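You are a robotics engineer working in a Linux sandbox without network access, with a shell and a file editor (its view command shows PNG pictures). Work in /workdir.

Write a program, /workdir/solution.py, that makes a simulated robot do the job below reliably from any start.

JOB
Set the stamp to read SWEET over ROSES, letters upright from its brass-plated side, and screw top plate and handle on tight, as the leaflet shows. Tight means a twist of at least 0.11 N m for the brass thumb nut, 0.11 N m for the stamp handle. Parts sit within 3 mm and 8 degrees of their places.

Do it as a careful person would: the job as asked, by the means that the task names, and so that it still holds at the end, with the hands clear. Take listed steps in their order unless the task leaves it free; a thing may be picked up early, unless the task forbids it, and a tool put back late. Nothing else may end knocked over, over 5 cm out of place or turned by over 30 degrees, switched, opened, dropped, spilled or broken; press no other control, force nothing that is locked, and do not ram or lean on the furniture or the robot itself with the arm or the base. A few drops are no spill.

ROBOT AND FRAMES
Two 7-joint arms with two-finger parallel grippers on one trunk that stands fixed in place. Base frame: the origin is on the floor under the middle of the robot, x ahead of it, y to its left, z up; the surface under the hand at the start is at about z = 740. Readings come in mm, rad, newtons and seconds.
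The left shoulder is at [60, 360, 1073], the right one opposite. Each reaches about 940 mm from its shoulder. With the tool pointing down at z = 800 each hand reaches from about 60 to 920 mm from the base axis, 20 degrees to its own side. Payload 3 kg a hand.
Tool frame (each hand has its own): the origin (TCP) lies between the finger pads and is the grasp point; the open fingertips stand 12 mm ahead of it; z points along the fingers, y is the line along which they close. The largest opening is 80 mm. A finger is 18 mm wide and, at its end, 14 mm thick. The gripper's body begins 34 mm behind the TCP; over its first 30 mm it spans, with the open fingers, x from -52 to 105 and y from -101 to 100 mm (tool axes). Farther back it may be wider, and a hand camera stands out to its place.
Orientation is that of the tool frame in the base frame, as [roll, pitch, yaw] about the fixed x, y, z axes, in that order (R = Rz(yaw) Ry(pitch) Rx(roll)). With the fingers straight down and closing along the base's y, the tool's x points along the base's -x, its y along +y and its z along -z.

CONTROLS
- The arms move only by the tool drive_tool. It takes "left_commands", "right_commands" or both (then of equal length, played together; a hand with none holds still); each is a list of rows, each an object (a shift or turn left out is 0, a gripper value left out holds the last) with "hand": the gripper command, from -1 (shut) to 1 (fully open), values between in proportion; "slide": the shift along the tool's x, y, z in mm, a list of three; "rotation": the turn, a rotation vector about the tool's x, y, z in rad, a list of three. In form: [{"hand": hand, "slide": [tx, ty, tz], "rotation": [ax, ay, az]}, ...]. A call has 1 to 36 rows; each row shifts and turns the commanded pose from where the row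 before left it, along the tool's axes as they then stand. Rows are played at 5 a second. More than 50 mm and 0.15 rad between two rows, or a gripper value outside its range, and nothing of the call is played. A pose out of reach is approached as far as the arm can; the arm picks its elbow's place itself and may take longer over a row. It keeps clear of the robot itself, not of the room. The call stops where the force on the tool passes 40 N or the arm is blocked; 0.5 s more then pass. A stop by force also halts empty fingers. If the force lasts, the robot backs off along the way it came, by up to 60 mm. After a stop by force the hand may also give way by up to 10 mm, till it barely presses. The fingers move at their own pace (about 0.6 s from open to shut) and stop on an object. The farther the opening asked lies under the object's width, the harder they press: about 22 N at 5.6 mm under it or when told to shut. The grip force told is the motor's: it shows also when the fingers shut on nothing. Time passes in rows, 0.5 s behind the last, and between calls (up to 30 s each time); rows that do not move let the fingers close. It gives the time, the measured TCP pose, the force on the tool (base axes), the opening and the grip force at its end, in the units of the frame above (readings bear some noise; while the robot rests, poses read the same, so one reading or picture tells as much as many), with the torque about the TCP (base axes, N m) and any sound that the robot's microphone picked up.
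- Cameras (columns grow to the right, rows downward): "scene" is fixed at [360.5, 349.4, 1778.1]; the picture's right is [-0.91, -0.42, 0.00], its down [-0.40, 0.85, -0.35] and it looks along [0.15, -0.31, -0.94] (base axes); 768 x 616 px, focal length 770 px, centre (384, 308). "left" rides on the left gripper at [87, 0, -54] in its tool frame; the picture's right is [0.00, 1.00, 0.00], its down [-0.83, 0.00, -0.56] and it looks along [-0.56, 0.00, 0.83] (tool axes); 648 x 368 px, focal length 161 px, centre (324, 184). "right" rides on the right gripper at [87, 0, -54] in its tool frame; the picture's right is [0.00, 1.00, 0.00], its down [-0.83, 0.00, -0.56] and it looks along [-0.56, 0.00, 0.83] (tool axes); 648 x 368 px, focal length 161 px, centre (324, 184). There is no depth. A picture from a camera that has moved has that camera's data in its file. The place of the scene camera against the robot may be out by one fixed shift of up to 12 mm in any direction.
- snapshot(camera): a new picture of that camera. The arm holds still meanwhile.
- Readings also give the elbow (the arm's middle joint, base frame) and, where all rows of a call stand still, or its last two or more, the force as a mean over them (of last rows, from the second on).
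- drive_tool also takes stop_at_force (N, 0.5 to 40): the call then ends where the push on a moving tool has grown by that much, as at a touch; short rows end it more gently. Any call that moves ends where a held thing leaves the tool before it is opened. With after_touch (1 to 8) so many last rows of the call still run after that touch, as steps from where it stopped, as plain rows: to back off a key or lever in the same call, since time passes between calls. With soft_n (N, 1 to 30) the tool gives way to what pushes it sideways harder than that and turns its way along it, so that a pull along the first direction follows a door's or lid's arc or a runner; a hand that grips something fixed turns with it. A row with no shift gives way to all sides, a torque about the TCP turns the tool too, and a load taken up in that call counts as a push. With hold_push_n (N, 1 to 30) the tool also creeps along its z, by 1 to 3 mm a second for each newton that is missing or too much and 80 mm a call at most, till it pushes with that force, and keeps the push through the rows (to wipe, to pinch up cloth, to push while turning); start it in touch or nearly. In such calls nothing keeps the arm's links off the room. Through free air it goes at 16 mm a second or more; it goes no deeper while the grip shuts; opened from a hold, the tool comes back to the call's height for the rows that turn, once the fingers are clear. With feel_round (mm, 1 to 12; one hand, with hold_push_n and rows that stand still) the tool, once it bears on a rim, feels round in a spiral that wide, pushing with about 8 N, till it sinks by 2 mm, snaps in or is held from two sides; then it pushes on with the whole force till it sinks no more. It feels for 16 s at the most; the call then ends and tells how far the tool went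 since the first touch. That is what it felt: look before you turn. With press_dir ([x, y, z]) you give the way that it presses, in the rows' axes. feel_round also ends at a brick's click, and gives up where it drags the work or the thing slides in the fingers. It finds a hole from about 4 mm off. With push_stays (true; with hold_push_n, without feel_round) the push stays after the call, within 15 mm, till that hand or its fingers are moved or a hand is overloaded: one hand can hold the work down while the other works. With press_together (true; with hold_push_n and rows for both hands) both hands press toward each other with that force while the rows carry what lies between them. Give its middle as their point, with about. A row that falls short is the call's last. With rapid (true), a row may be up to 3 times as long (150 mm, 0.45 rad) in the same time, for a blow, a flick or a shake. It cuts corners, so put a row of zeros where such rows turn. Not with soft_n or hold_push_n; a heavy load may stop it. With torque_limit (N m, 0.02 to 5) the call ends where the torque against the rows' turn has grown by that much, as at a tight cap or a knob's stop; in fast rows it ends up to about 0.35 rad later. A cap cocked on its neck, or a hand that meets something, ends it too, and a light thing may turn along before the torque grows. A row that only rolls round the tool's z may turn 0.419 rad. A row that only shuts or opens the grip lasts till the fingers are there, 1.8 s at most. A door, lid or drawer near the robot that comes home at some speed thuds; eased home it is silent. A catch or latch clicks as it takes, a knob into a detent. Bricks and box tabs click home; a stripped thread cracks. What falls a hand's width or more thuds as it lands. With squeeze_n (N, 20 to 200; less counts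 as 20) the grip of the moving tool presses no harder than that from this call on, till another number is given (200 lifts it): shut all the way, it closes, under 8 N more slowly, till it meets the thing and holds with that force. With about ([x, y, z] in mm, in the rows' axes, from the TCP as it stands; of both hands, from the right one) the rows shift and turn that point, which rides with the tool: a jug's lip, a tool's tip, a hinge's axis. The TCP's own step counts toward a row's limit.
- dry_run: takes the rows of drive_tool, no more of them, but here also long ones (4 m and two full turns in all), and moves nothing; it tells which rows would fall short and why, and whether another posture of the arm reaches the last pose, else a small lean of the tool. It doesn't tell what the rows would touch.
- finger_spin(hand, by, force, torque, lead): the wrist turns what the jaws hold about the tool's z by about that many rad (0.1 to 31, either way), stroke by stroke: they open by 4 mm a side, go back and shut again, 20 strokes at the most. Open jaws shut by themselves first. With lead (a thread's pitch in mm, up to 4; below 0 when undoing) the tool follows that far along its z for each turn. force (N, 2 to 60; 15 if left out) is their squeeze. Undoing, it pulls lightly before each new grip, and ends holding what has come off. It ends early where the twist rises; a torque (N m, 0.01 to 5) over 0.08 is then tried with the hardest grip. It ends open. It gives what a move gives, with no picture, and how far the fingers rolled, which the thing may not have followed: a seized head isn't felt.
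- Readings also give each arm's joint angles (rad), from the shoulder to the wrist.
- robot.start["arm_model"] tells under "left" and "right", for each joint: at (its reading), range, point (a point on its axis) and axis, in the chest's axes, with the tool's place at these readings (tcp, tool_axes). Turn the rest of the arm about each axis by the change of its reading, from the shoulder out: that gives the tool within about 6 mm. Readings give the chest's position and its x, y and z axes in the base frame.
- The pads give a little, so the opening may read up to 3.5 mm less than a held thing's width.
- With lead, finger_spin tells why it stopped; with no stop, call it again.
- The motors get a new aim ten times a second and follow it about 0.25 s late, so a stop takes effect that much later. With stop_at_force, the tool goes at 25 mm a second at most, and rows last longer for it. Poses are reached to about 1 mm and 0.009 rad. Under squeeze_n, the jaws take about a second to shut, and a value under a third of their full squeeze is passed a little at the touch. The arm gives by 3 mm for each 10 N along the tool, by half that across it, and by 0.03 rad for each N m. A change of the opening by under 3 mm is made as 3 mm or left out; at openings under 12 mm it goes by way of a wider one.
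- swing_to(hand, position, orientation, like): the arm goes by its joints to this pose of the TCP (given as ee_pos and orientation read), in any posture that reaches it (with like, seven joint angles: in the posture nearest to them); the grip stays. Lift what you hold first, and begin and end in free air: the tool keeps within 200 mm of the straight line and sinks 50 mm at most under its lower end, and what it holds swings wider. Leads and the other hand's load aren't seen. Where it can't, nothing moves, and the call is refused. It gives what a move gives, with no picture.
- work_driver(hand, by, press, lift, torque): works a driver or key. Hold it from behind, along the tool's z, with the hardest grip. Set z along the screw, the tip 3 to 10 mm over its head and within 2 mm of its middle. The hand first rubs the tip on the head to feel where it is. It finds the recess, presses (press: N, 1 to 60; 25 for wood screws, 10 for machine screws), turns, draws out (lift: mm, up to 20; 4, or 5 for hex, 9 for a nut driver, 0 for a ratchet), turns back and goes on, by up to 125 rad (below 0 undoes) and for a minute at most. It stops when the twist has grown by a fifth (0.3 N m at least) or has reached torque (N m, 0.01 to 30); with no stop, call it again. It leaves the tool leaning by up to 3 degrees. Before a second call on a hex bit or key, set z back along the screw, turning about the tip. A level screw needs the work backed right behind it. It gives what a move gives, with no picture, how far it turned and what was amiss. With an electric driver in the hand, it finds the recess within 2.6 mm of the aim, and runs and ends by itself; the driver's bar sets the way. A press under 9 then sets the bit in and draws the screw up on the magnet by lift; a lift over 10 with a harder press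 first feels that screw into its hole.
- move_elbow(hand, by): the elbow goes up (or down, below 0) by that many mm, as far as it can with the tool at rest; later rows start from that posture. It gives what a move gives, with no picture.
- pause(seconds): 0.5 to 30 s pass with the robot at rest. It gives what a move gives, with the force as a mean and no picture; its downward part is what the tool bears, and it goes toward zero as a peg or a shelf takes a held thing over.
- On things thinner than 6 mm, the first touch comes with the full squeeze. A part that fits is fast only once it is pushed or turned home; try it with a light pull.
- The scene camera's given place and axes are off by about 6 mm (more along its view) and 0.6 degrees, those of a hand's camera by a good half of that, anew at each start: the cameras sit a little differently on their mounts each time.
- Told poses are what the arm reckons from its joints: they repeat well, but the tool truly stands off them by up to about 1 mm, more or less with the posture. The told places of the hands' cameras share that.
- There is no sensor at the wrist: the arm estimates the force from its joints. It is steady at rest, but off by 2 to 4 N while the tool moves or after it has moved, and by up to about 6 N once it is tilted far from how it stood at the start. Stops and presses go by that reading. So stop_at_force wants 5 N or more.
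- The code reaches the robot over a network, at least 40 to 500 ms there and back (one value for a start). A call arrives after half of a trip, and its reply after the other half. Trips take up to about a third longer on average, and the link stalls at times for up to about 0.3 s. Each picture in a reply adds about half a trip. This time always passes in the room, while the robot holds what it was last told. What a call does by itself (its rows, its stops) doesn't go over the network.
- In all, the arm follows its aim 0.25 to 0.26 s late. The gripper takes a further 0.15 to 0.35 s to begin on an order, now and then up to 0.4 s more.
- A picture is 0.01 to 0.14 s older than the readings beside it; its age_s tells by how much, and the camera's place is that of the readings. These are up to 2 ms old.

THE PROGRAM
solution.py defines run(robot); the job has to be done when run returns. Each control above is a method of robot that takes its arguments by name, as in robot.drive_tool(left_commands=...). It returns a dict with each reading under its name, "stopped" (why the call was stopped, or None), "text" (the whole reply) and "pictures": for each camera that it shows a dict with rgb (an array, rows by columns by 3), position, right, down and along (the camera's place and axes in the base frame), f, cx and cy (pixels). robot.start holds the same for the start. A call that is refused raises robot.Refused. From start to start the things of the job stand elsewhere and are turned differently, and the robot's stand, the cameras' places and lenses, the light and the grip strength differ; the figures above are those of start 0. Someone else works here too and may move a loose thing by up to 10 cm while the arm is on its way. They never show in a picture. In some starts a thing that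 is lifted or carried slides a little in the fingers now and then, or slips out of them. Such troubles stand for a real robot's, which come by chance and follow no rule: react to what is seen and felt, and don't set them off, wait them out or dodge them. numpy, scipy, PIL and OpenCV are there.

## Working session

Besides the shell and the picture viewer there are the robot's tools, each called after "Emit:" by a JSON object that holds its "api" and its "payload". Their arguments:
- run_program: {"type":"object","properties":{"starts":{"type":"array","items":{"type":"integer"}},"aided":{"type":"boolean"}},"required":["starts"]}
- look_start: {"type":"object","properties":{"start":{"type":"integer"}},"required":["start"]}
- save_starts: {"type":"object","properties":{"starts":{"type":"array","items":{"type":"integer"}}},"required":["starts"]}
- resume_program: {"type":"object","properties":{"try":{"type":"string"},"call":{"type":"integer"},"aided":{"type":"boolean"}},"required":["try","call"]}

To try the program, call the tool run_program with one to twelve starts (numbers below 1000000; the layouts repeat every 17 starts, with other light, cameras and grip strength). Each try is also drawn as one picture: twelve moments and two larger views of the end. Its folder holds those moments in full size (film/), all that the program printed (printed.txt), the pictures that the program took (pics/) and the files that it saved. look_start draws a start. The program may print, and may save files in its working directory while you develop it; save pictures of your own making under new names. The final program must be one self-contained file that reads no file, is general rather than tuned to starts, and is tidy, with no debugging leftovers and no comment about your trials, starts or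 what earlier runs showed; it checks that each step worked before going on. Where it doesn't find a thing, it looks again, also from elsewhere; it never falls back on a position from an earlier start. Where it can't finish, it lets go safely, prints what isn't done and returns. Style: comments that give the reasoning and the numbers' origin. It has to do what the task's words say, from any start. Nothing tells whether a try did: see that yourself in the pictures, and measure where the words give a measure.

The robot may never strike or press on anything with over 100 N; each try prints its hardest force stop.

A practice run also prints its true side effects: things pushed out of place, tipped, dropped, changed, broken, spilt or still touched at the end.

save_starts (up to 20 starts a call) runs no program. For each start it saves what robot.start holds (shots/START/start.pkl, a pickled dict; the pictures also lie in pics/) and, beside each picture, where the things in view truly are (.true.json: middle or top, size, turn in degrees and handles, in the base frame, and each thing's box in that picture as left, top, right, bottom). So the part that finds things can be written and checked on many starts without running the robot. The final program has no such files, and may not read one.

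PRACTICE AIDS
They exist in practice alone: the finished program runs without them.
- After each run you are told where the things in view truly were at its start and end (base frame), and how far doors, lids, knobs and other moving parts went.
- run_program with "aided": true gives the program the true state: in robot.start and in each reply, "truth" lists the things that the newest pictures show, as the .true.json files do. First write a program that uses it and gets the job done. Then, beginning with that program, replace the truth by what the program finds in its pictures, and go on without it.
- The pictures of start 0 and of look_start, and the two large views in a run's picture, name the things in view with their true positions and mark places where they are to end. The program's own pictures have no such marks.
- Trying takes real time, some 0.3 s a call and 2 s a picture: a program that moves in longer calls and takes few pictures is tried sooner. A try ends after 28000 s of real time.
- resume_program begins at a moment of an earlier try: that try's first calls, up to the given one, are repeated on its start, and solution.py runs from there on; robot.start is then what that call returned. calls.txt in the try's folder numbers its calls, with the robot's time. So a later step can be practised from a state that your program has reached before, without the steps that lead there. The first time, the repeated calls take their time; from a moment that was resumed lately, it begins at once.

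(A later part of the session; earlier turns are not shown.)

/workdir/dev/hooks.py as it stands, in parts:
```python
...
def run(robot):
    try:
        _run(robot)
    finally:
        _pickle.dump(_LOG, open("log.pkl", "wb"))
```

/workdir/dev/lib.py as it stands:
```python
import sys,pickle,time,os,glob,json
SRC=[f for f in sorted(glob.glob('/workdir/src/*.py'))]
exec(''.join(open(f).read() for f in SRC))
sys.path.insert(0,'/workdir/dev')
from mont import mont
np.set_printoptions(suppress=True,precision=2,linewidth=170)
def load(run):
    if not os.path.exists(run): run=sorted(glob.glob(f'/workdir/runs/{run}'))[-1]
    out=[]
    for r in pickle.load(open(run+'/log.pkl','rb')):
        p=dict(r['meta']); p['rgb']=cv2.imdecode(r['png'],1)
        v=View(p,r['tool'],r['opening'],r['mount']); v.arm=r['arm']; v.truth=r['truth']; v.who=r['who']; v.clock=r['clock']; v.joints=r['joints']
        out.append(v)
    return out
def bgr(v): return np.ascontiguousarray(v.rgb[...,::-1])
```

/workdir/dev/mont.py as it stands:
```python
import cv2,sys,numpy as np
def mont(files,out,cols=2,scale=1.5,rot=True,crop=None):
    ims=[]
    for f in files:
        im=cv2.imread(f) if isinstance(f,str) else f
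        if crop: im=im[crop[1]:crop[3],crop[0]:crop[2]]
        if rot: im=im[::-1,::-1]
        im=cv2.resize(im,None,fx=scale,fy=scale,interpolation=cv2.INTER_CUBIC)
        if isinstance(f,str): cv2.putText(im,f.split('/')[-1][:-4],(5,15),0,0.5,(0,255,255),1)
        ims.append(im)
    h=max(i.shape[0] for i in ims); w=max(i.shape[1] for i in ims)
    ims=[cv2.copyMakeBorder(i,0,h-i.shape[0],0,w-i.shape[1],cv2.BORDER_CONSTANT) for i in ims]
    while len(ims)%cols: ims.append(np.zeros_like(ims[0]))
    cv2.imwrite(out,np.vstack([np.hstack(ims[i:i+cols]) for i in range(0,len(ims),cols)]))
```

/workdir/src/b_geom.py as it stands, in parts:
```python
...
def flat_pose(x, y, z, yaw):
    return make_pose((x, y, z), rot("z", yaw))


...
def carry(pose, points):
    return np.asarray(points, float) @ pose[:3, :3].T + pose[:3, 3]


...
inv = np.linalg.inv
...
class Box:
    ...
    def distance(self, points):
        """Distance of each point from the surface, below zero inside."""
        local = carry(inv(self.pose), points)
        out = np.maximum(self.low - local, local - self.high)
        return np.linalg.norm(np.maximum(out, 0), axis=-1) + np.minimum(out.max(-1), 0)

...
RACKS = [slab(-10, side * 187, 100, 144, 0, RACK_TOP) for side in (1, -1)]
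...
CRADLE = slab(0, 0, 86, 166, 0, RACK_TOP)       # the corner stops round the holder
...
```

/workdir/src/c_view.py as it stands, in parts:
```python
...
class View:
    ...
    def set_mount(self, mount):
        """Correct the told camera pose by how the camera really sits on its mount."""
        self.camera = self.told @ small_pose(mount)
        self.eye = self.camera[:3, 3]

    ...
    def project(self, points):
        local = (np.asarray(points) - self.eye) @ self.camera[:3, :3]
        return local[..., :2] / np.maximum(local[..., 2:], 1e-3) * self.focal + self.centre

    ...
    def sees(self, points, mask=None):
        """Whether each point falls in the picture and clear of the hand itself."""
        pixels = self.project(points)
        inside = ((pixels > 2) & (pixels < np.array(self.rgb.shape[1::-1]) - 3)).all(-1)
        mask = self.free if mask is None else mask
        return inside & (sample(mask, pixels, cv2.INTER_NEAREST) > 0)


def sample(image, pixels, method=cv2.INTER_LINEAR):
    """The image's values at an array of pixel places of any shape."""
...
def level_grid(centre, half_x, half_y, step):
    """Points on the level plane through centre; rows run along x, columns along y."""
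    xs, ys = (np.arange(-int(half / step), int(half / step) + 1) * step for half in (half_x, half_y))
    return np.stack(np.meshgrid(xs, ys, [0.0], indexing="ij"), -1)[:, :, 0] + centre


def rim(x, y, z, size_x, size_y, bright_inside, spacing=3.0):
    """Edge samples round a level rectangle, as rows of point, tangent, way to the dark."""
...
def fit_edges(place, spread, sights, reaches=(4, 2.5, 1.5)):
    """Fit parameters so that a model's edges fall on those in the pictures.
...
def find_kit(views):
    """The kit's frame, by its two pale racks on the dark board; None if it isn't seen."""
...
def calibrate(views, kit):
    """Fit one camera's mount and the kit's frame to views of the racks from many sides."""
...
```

View /workdir/viz/a.png

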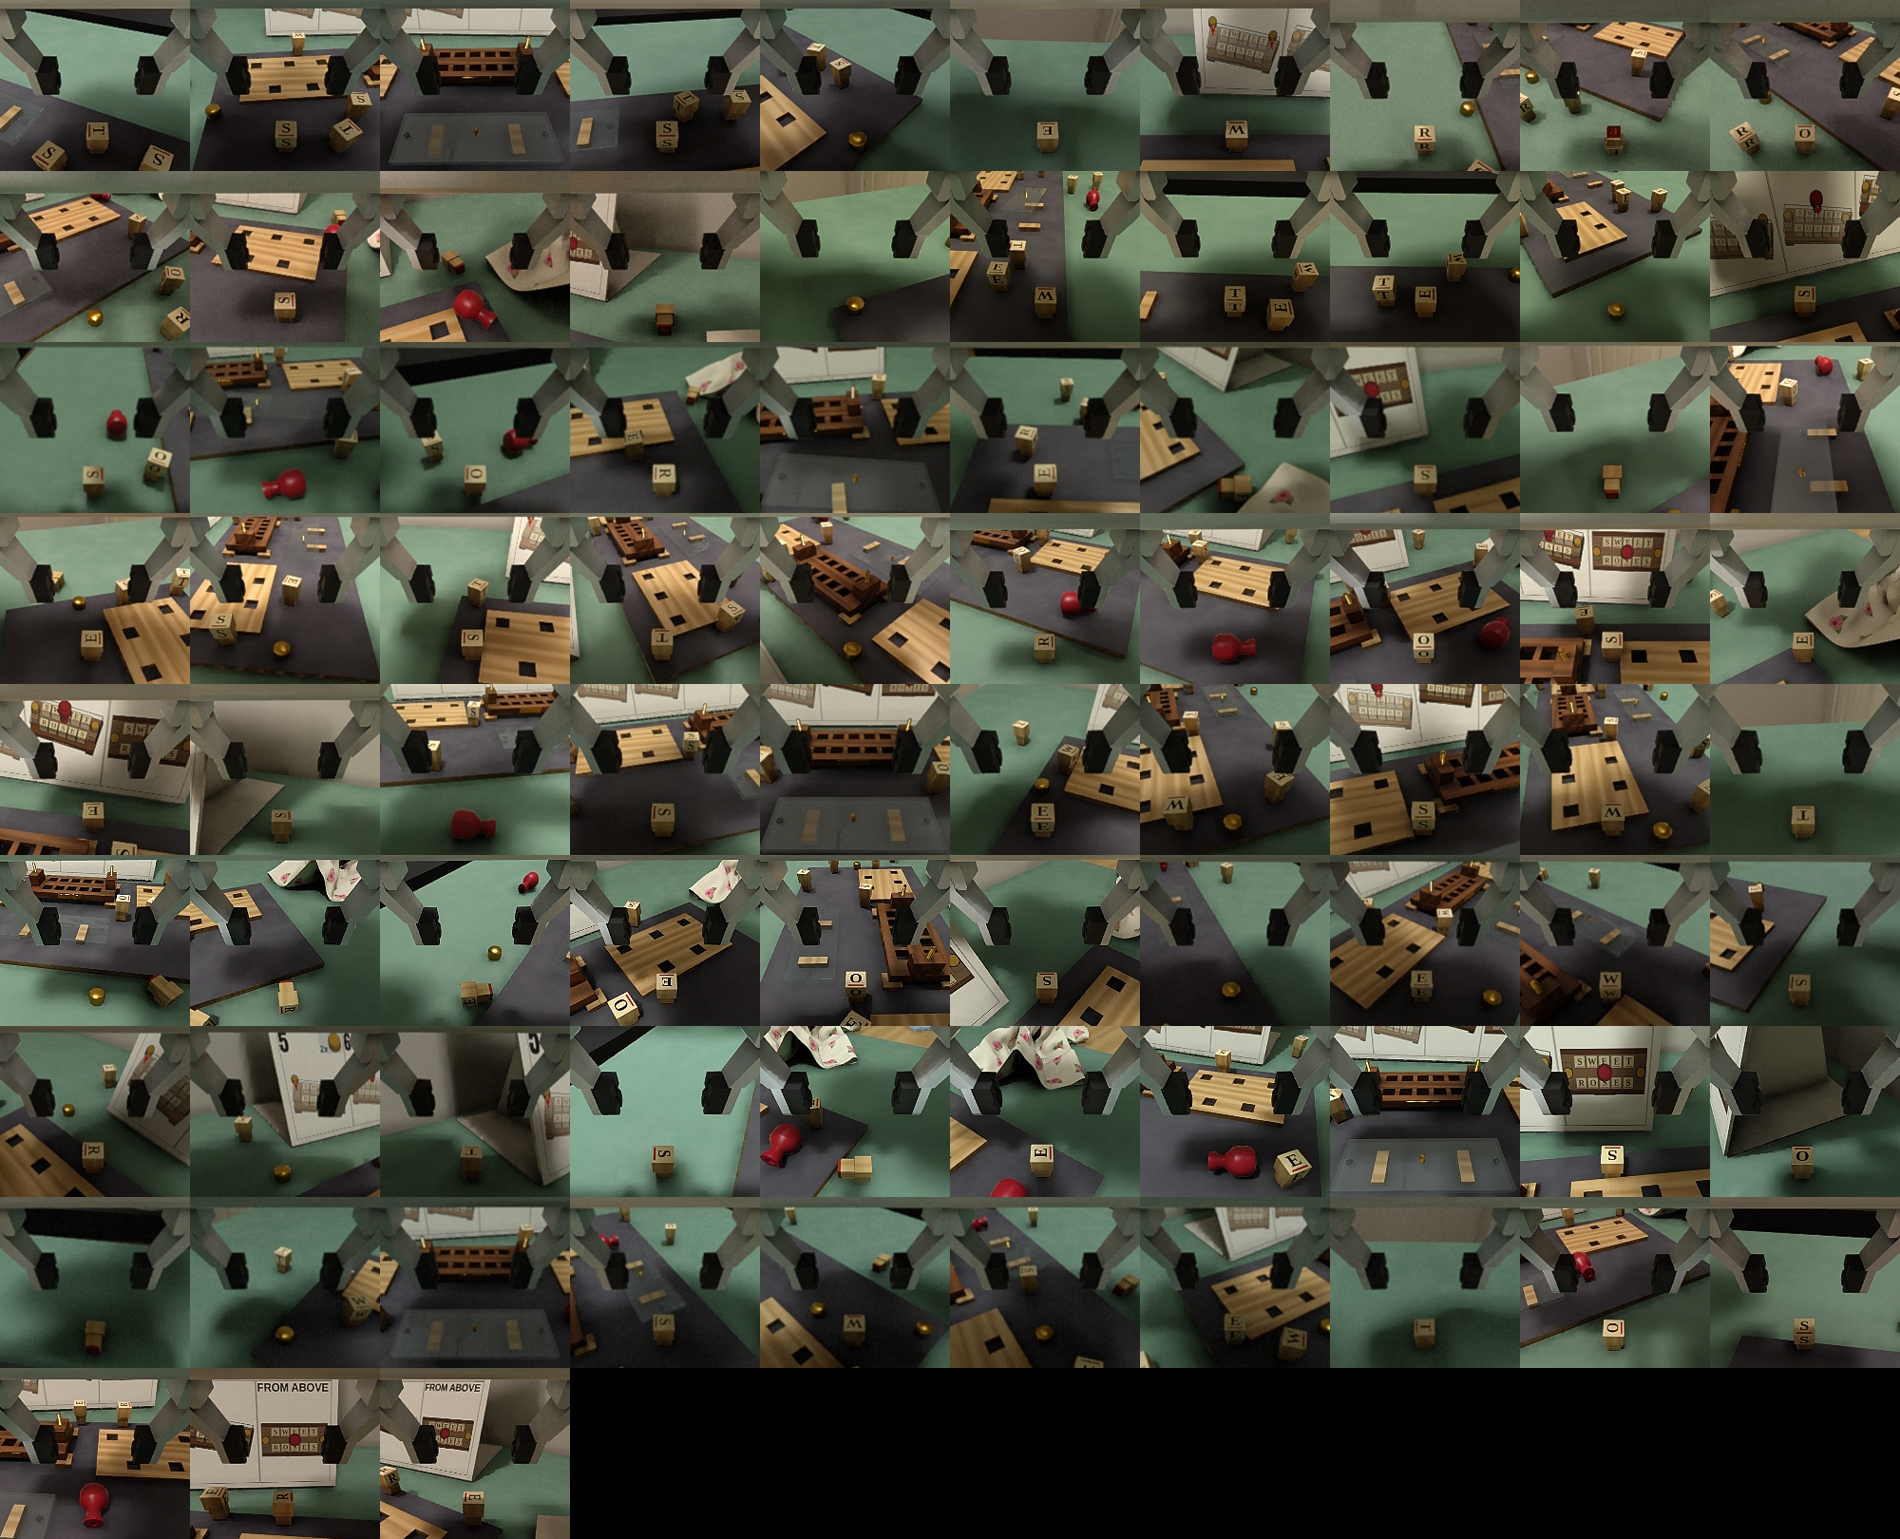

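```bash
cd /workdir; cat >> dev/lib.py <<'E'
def survey(run):
    V=load(run); out={}
    kit=find_kit(V[:2])
    for a in('left','right'):
        W=[v for v in V[2:] if v.arm==a]; S=W[:10]
        m,k,sh=calibrate(S,kit)
        for v in W: v.set_mount(m); v.kit=k; v.mount=m
        out[a]=(k,S,W[10:])
    T=[]
    for v in V:
        for t in v.truth or []:
            if not any(t['name']==o['name'] and np.linalg.norm(np.subtract(t['centre'],o['centre']))<4 for o in T): T.append(t)
    return out,T
def cached(run):
    f='/workdir/dev/cache_'+run+'.pkl'
    if not os.path.exists(f):
        o,T=survey(run); pickle.dump({a:(k,S[0].mount) for a,(k,S,C) in o.items()},open(f,'wb'))
    c=pickle.load(open(f,'rb')); V=load(run); out={}
    for a,(k,m) in c.items():
        W=[v for v in V[2:] if v.arm==a]
        for v in W: v.set_mount(m); v.kit=k; v.mount=m
        out[a]=(k,W[:10],W[10:])
    T=[]
    for v in V:
        for t in v.truth or []:
            if not any(t['name']==o['name'] and np.linalg.norm(np.subtract(t['centre'],o['centre']))<4 for o in T): T.append(t)
    return out,T
E
python3 - <<'E'
exec(open('dev/lib.py').read())
ims=[]
for s in (34,36,40,39):
    o,T=cached(f'011_start{s}')
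    for v in (o['left'][1][3],o['right'][1][4],o['left'][2][0]):
        L=np.log(cv2.GaussianBlur(v.rgb.astype(np.float32),(0,0),.7)+8)
        u,w=L[...,0]-L[...,1],L[...,1]-L[...,2]
        W=.62*u+.78*w
        ims.append(cv2.applyColorMap(np.clip((W+.2)*255/1.0,0,255).astype(np.uint8),cv2.COLORMAP_TURBO))
mont(ims,'viz/a.png',3,1)
E
```

```text
(no output)
```

View /workdir/viz/a.png

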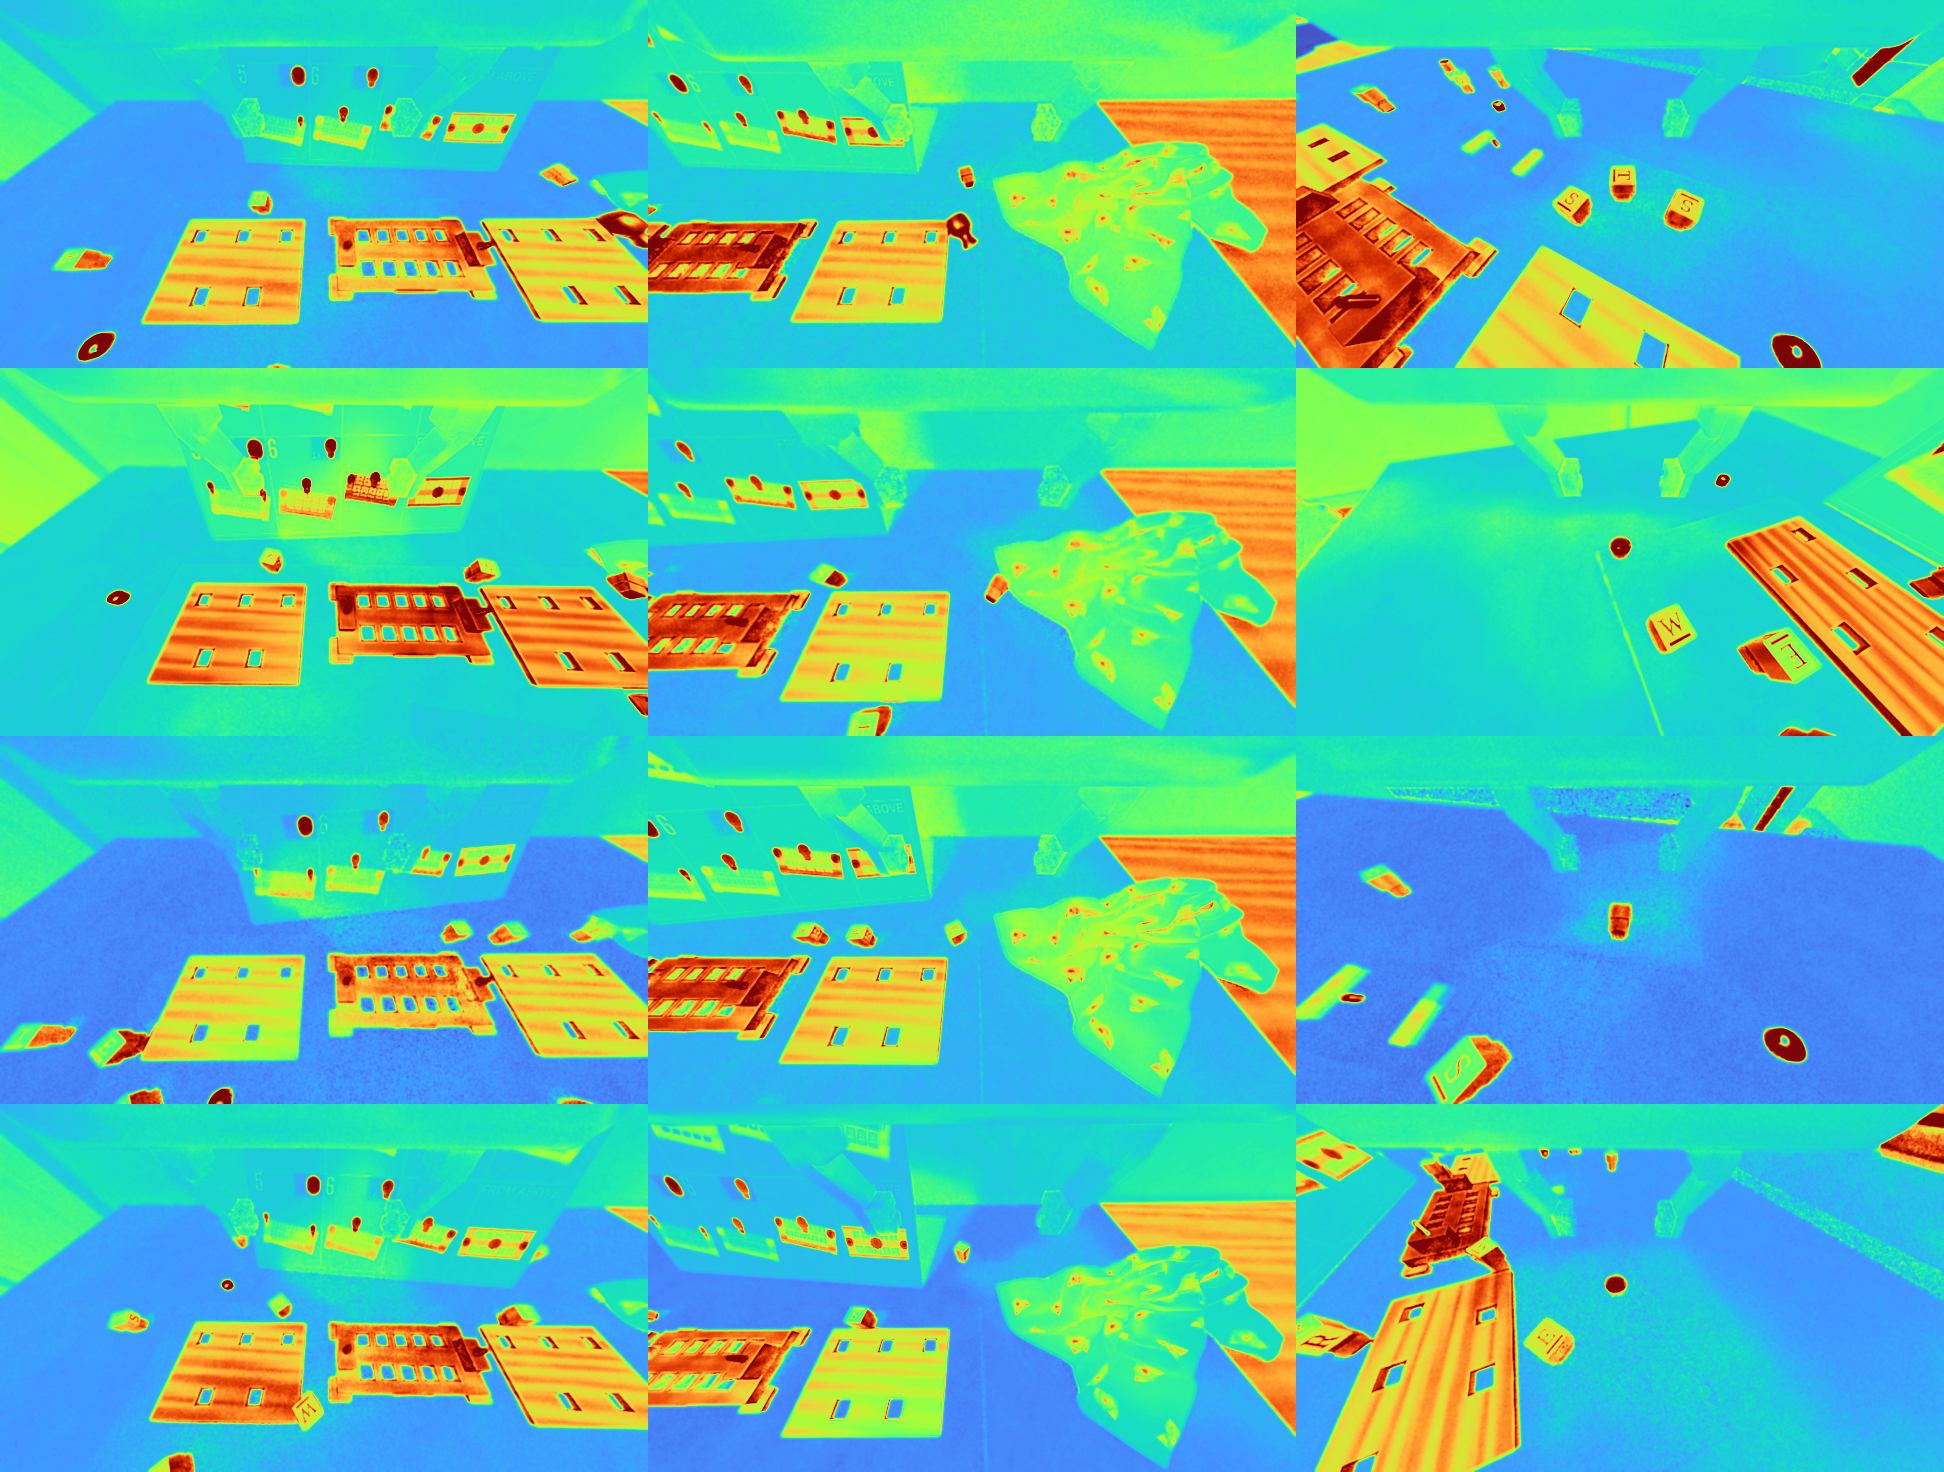

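```bash
cd /workdir; python3 - <<'E'
exec(open('dev/lib.py').read())
import collections
st=collections.defaultdict(list); faces=[]
for s in (34,36,40,39,43,44):
    o,T=cached(f'011_start{s}')
    for a,(k,S,C) in o.items():
        for v in S+C:
            L=np.log(cv2.GaussianBlur(v.rgb.astype(np.float32),(0,0),.7)+8)
            F=np.dstack([L[...,0]-L[...,1],L[...,1]-L[...,2]])
            g=carry(k,level_grid((-55,0,9),120,290,10).reshape(-1,3)); 
            loc=carry(inv(k),g); ok=v.sees(g)&np.all([b.distance(loc)>10 for b in RACKS+[CRADLE]],0)
            if ok.sum()<20: continue
            ref=np.median(sample(F,v.project(g[ok])),0); st['boardabs'].append(ref[None])
            def add(n,P):
                P=np.atleast_2d(P); ok=v.sees(P)&(np.linalg.norm(P-v.eye,axis=1)<300)
                if ok.any(): st[n].append(sample(F,v.project(P[ok]))-ref)
            add('board',g[ok]); add('mat',carry(k,level_grid((-330,0,0),30,290,20).reshape(-1,3)))
            add('rack',carry(k,[(-10,y,16) for y in(-187,187,-150,150,220,-220)])); add('deck',carry(k,[(0,y,27) for y in(-40,0,40)]))
            for t in v.truth:
                c=np.array(t['centre']); r=np.random.randn(12,3)*2
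                if t['name']=='brass thumb nut': add('nut',c+r*1.3)
                if t['name']=='stamp handle': add('handle',c+r)
                if t['name']=='clear top plate': add('stud',c+(0,0,3)); add('plate',c+(0,0,-1)+np.array([(15,15,0),(-15,-15,0),(15,-15,0)]))
                if t['name']=='letter block':
                    if t['tilt']==0:
                        add('stem',c+r*.7-(0,0,5)); P=flat_pose(*c,np.radians(t['yaw'])); add('cream',carry(P,[(7,3,16),(-7,3,16),(7,-2,16),(-7,-2,16)]))
                    if t['tilt']==90: add('lying',c+r)
                    if t['tilt']==180: add('rubber',c+r*(1,1,0)+(0,0,16))
for n,x in st.items():
    x=np.vstack(x); W=x@(.62,.78); Q=x@(.78,-.62)
    p=lambda a:np.percentile(a,[2,10,50,90,98])
    print(f'{n:9s}',len(x),'u',p(x[:,0]),'v',p(x[:,1]),'W',p(W),'Q',p(Q))
E
```

```text
boardabs  203 u [0.   0.01 0.06 0.11 0.12] v [-0.04 -0.03 -0.    0.04  0.09] W [-0.03 -0.02  0.04  0.09  0.12] Q [0.   0.01 0.04 0.08 0.09]
board     61802 u [-0.07 -0.03  0.    0.05  0.3 ] v [-0.04 -0.02  0.    0.08  0.53] W [-0.04 -0.03 -0.    0.11  0.63] Q [-0.17 -0.07  0.    0.02  0.05]
mat       1474 u [-0.3  -0.28 -0.25 -0.23 -0.21] v [0.14 0.15 0.18 0.27 0.31] W [-0.05 -0.03 -0.01  0.03  0.06] Q [-0.42 -0.38 -0.3  -0.27 -0.26]
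stem      6655 u [0.02 0.06 0.19 0.3  0.35] v [0.25 0.32 0.58 0.7  0.75] W [0.22 0.3  0.58 0.71 0.79] Q [-0.34 -0.28 -0.19 -0.13 -0.08]
cream     2155 u [-0.05  0.    0.04  0.09  0.11] v [0.18 0.22 0.27 0.37 0.43] W [0.12 0.17 0.23 0.34 0.41] Q [-0.2  -0.17 -0.14 -0.11 -0.1 ]
nut       1639 u [-0.03  0.05  0.2   0.31  0.4 ] v [0.29 0.47 1.04 1.36 1.51] W [0.22 0.41 0.94 1.23 1.36] Q [-0.79 -0.63 -0.47 -0.25 -0.16]
stud      70 u [0.02 0.06 0.18 0.28 0.34] v [0.26 0.43 0.77 1.09 1.36] W [0.21 0.41 0.71 1.03 1.25] Q [-0.62 -0.46 -0.32 -0.17 -0.09]
plate     209 u [-0.08 -0.07 -0.06 -0.04 -0.01] v [0.   0.01 0.03 0.07 0.13] W [-0.04 -0.03 -0.01  0.03  0.1 ] Q [-0.1  -0.09 -0.07 -0.05 -0.05]
rack      456 u [0.13 0.15 0.19 0.24 0.28] v [0.35 0.38 0.48 0.61 0.66] W [0.36 0.39 0.49 0.62 0.68] Q [-0.21 -0.19 -0.15 -0.12 -0.1 ]
deck      232 u [0.2  0.29 0.37 0.42 0.52] v [0.3  0.37 0.48 0.56 0.73] W [0.39 0.49 0.61 0.68 0.87] Q [-0.24 -0.03 -0.01  0.04  0.06]
rubber    85 u [0.83 0.86 0.97 1.18 1.25] v [0.29 0.31 0.36 0.41 0.58] W [0.76 0.8  0.89 1.03 1.19] Q [0.43 0.45 0.53 0.67 0.74]
handle    631 u [0.48 0.88 1.34 1.55 1.62] v [-0.24 -0.21 -0.12 -0.01  0.03] W [0.29 0.51 0.74 0.82 0.86] Q [0.39 0.71 1.11 1.33 1.4 ]
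lying     715 u [0.09 0.11 0.15 0.22 0.34] v [0.33 0.37 0.48 0.64 0.71] W [0.32 0.37 0.47 0.62 0.71] Q [-0.31 -0.25 -0.17 -0.13 -0.05]
```

```bash
cd /workdir; python3 - <<'E'
exec(open('dev/lib.py').read())
faces=[]
for s in (34,36,40,39,43,44):
    o,T=cached(f'011_start{s}')
    for t in T:
        if t['name']=='letter block' and t['tilt']==0:
            c=np.array(t['centre'])+(0,0,16)
            VV=[v for a,(k,S,C) in o.items() for v in S+C if v.sees(c[None])[0]]
            def res(v):
                p=v.project(c+np.array([(0,0,0),(1,0,0),(0,1,0.)])); return np.linalg.svd(p[1:]-p[0])[1].min()
            v=max(VV,key=res)
            g=level_grid((0,0,0),13,13,.2).transpose(1,0,2)[::-1]
            P=flat_pose(*c[:2],c[2]-740+v.kit[2,3],np.radians(t['yaw']))
            im=sample(v.rgb,v.project(carry(P,g)),cv2.INTER_CUBIC).astype(float); im=np.clip(im*230/np.percentile(im[...,0],90),0,255).astype(np.uint8)
            im=np.ascontiguousarray(im[...,::-1]); cv2.putText(im,f'{len(faces)} {res(v):.1f}',(0,10),0,.4,(0,255,255)); faces.append(im)
mont(faces,'viz/a.png',11,1,rot=False)
E
```

```text
(no output)
```

View /workdir/viz/a.png

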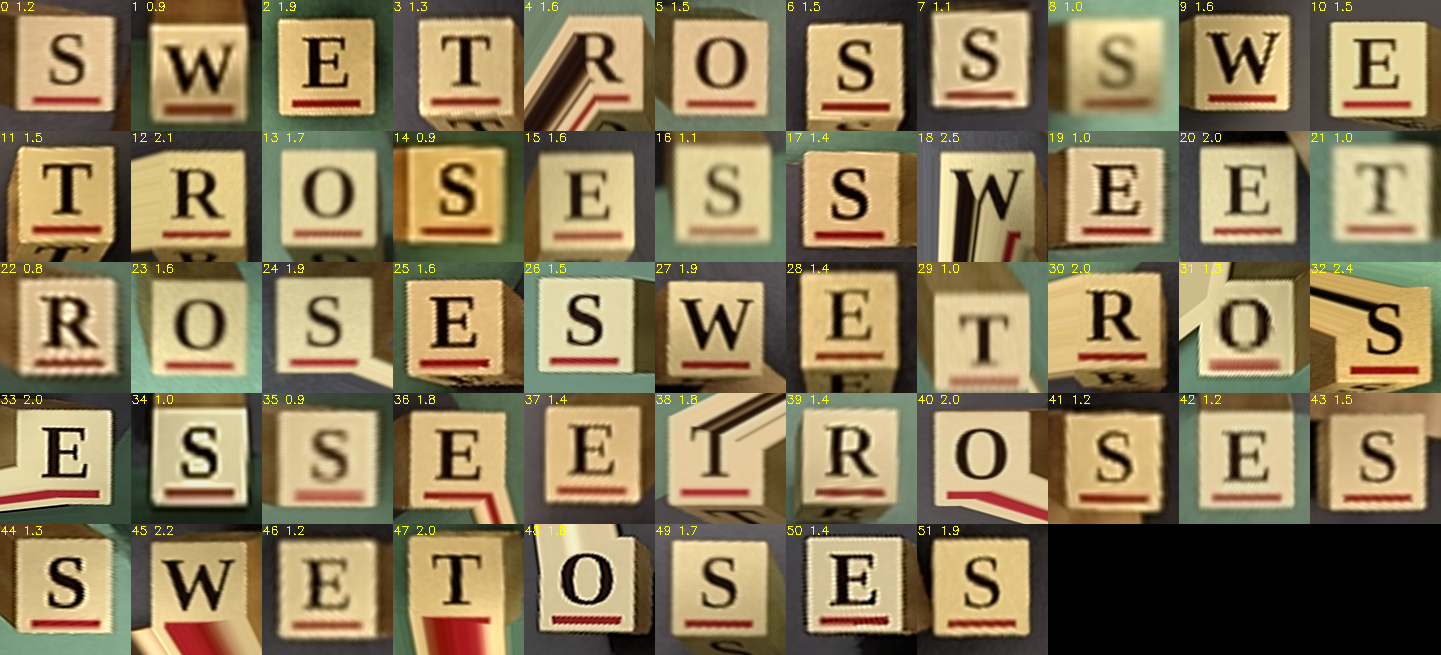

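```bash
cd /workdir; cat >> dev/lib.py <<'E'
def labelled(run):
    """truth at start with letters, from the longest listing"""
    V=load(run); best=None; T=[]
    import re
    s=int(run.split('start')[-1])%17
    from lay import truth
    lists=[json.load(open(f))['things'] for f in glob.glob(f'/workdir/shots/{s}/pics/*.true.json')]+[v.truth for v in V if v.truth]
    L=max(lists,key=lambda l:sum(t['name']=='letter block' for t in l))
    B=[t for t in L if t['name']=='letter block']; assert len(B)==10
    return [(np.array(t['centre']),l) for t,l in zip(B,'SWEETROSES')]
E
python3 - <<'E'
exec(open('dev/lib.py').read())
import collections
acc=collections.defaultdict(list)
R=rim(0,0,0,19,19,True,1.5)
for s in (34,36,40,39,43,44):
    o,T=cached(f'011_start{s}'); lab=labelled(f'011_start{s}')
    for t in T:
        if t['name']=='letter block' and t['tilt']==0:
            c=np.array(t['centre'])+(0,0,16); l=min(lab,key=lambda q:np.linalg.norm(q[0]-t['centre']))[1]
            for a,(k,S,C) in o.items():
              for v in S+C:
                P=flat_pose(*c[:2],c[2]-740+v.kit[2,3],np.radians(t['yaw']))
                if not v.sees(carry(P,R[:,0]*1.3)).all(): continue
                p=v.project(c+np.array([(0,0,0),(1,0,0),(0,1,0.)])); res=np.linalg.svd(p[1:]-p[0])[1].min()
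                if res<1.05: continue
                im=v.rgb[...,2].astype(np.float32)
                x,sh=fit_edges(lambda x:P@flat_pose(x[0],x[1],0,x[2]),(2,2,.05),lambda q:[(v,im,2,R)],(3,2,1.5))
                if sh<.8: continue
                P=P@flat_pose(x[0],x[1],0,x[2])
                g=level_grid((0,0,0),12,12,.1).transpose(1,0,2)[::-1]
                f=sample(v.rgb,v.project(carry(P,g)),cv2.INTER_CUBIC).astype(float); f/=np.percentile(f[40:200,40:200].reshape(-1,3),70,axis=0)
                acc[l].append(f)
ims=[]; out={}
for l in 'SWETRO':
    m=np.median(acc[l],0); out[l]=m; print(l,len(acc[l]))
    im=np.clip(m*220,0,255).astype(np.uint8)[...,::-1].copy()
    for i in range(0,241,10):
        for j in range(0,241,10): im[min(i,240),min(j,240)]=(255,0,0) if (i-120)%50 and 1 or (j-120)%50 else (0,255,0)
    ims.append(im)
pickle.dump(out,open('dev/letters.pkl','wb'))
mont(ims,'viz/a.png',3,2.2,rot=False)
E
```

```text
S 23
W 9
E 29
T 5
R 5
O 6
```

View /workdir/viz/a.png

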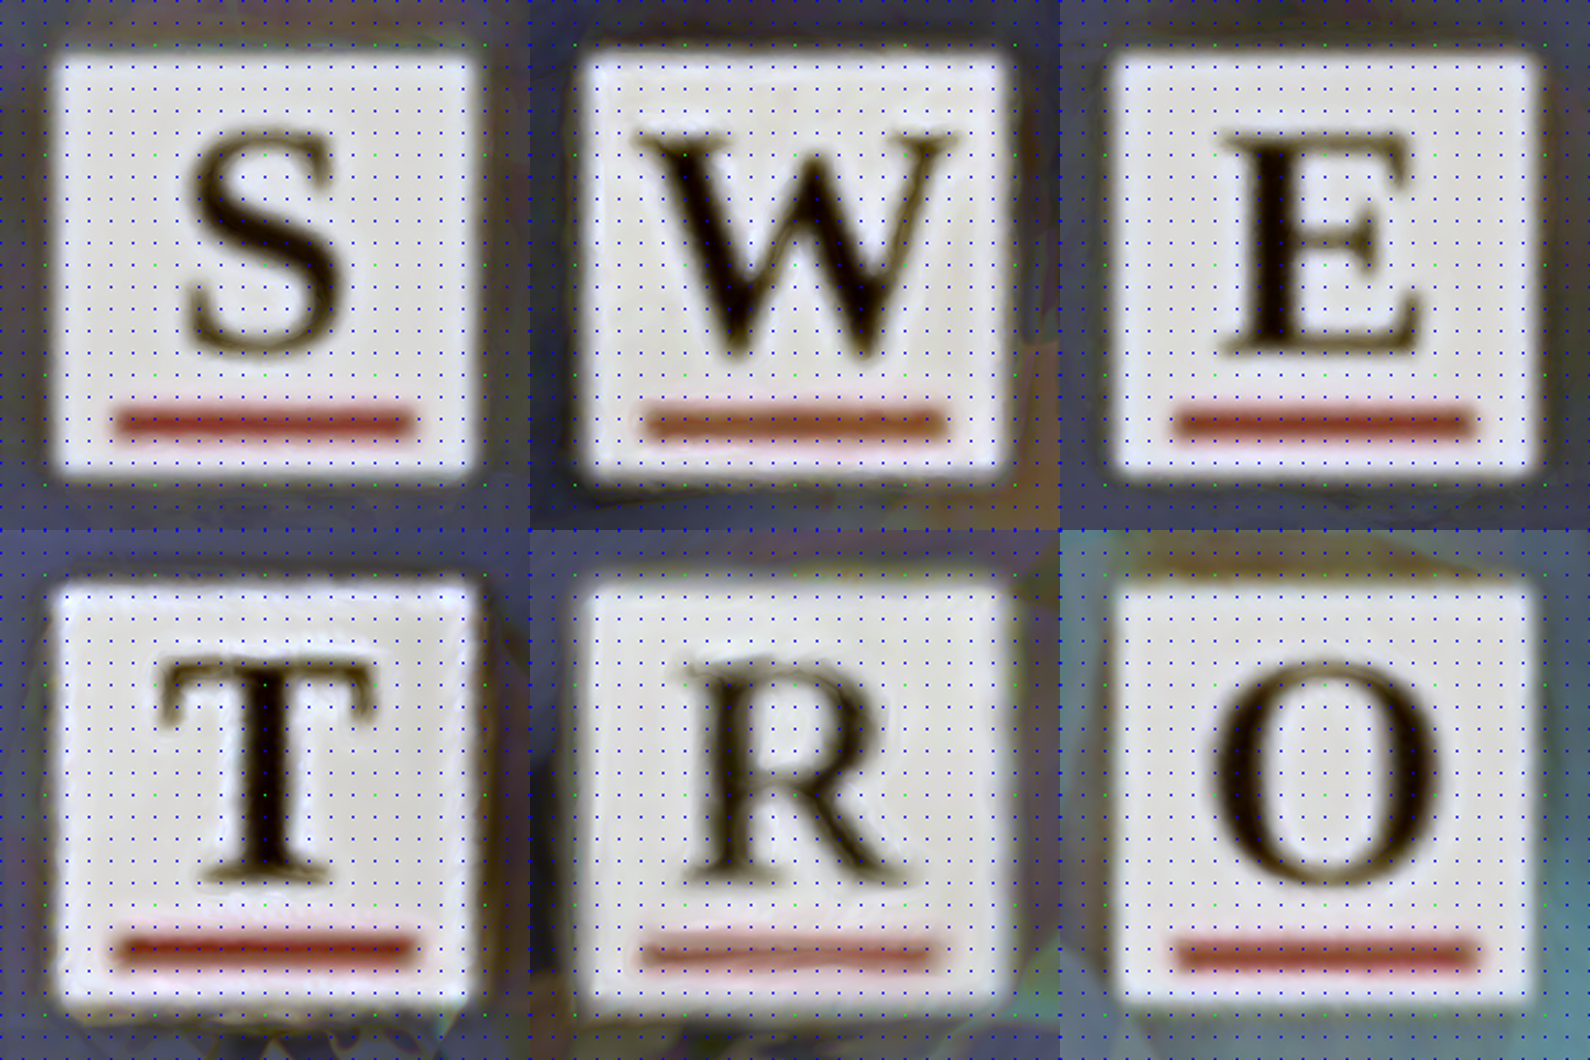

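```bash
cd /workdir; python3 - <<'E'
import pickle,numpy as np
L=pickle.load(open('dev/letters.pkl','rb'))
for y in range(6,-9,-1):
    line=''
    for l in 'SWETRO':
        ink=1-L[l][...,1:].mean(2)
        if l=='R': ink=ink*1.12
        for x in range(-7,8):
            r,c=120-y*10,120+x*10
            line+=' .+#'[int(np.clip(np.round(ink[r-4:r+5,c-4:c+5].mean()/.88*3),0,3))]
        line+='|'
    print(line)
E
```

```text
     .....     |....        ...|   ........    |   +++++++++.  |  .......      |     .....     |
    .+. .+.    |.+#+    .   .#.|   .##+...+.   |  .+..+#+..+.  |  .+#+..++.    |   .++...++.   |
    ++   ..    | .#+   .#.  .+ |    ##.   ..   |   .  .#+  ..  |   +#+   ##    |   +#.   .#+   |
    +#.        |  ##.  +#+  +. |    ##.        |      .#+      |   +#+   ##.   |  .##     +#.  |
    .##+.      |  +#. .###  +  |    ##. .+     |      +#+      |   +#+  .#+    |  .#+     +#+  |
     .####.    |  .#+ +.+#. +  |    ##++++     |      +#+      |   +#+..+#.    |  +#+     +#+  |
       .+#+    |   ##.+ .#++.  |    ##.  .     |      +#+      |   .#+.+#+     |  .#+     +#+  |
    .    +#    |   +##+  ###   |    ##.        |      +#+      |   +#+ .#+     |  .##     +#.  |
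    +    ++    |   .##   +#+   |    ##.    +   |      +#+      |   .#+  .#+    |   +#.   .#+   |
    ++...+.    |    #+   .#.   |   .##+...++   |     .+##.     |   +#+   +#.   |    ++. .++.   |
    ......     |    ..    +.   |   .........   |     .....     |  .....   ...  |     .....     |
               |               |               |               |               |               |
               |               |               |    . ........ |               |               |
.+++++++++++++.|.+++++++++++++.|.+++++++++++++.|.+############.|.+++++++++++++.|.+++++++++++++.|
 ............. | ............. | ............. | ............. |.............. | ..............|
```

```bash
cd /workdir; python3 - <<'E'
exec(open('dev/lib.py').read())
ims=[]
for s in (34,36,43,40):
    o,T=cached(f'011_start{s}')
    t=[t for t in T if 'plate' in t['name']][0]; c=np.array(t['centre'])
    VV=[v for a,(k,S,C) in o.items() for v in S+C if v.sees(c+np.array([(x,y,0) for x in(-30,30) for y in (-76,76)])).all()]
    VV.sort(key=lambda v:np.linalg.norm(v.eye-c))
    for v in VV[:4]:
        g=level_grid((c[0],c[1],c[2]-1),55,100,.45)[::-1,::-1]
        im=sample(v.rgb,v.project(g),cv2.INTER_CUBIC).astype(float); im=np.clip(im*110/np.median(im),0,255).astype(np.uint8)
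        ims.append(im[...,::-1].copy())
mont(ims,'viz/a.png',4,1,rot=False)
E
```

```text
(no output)
```

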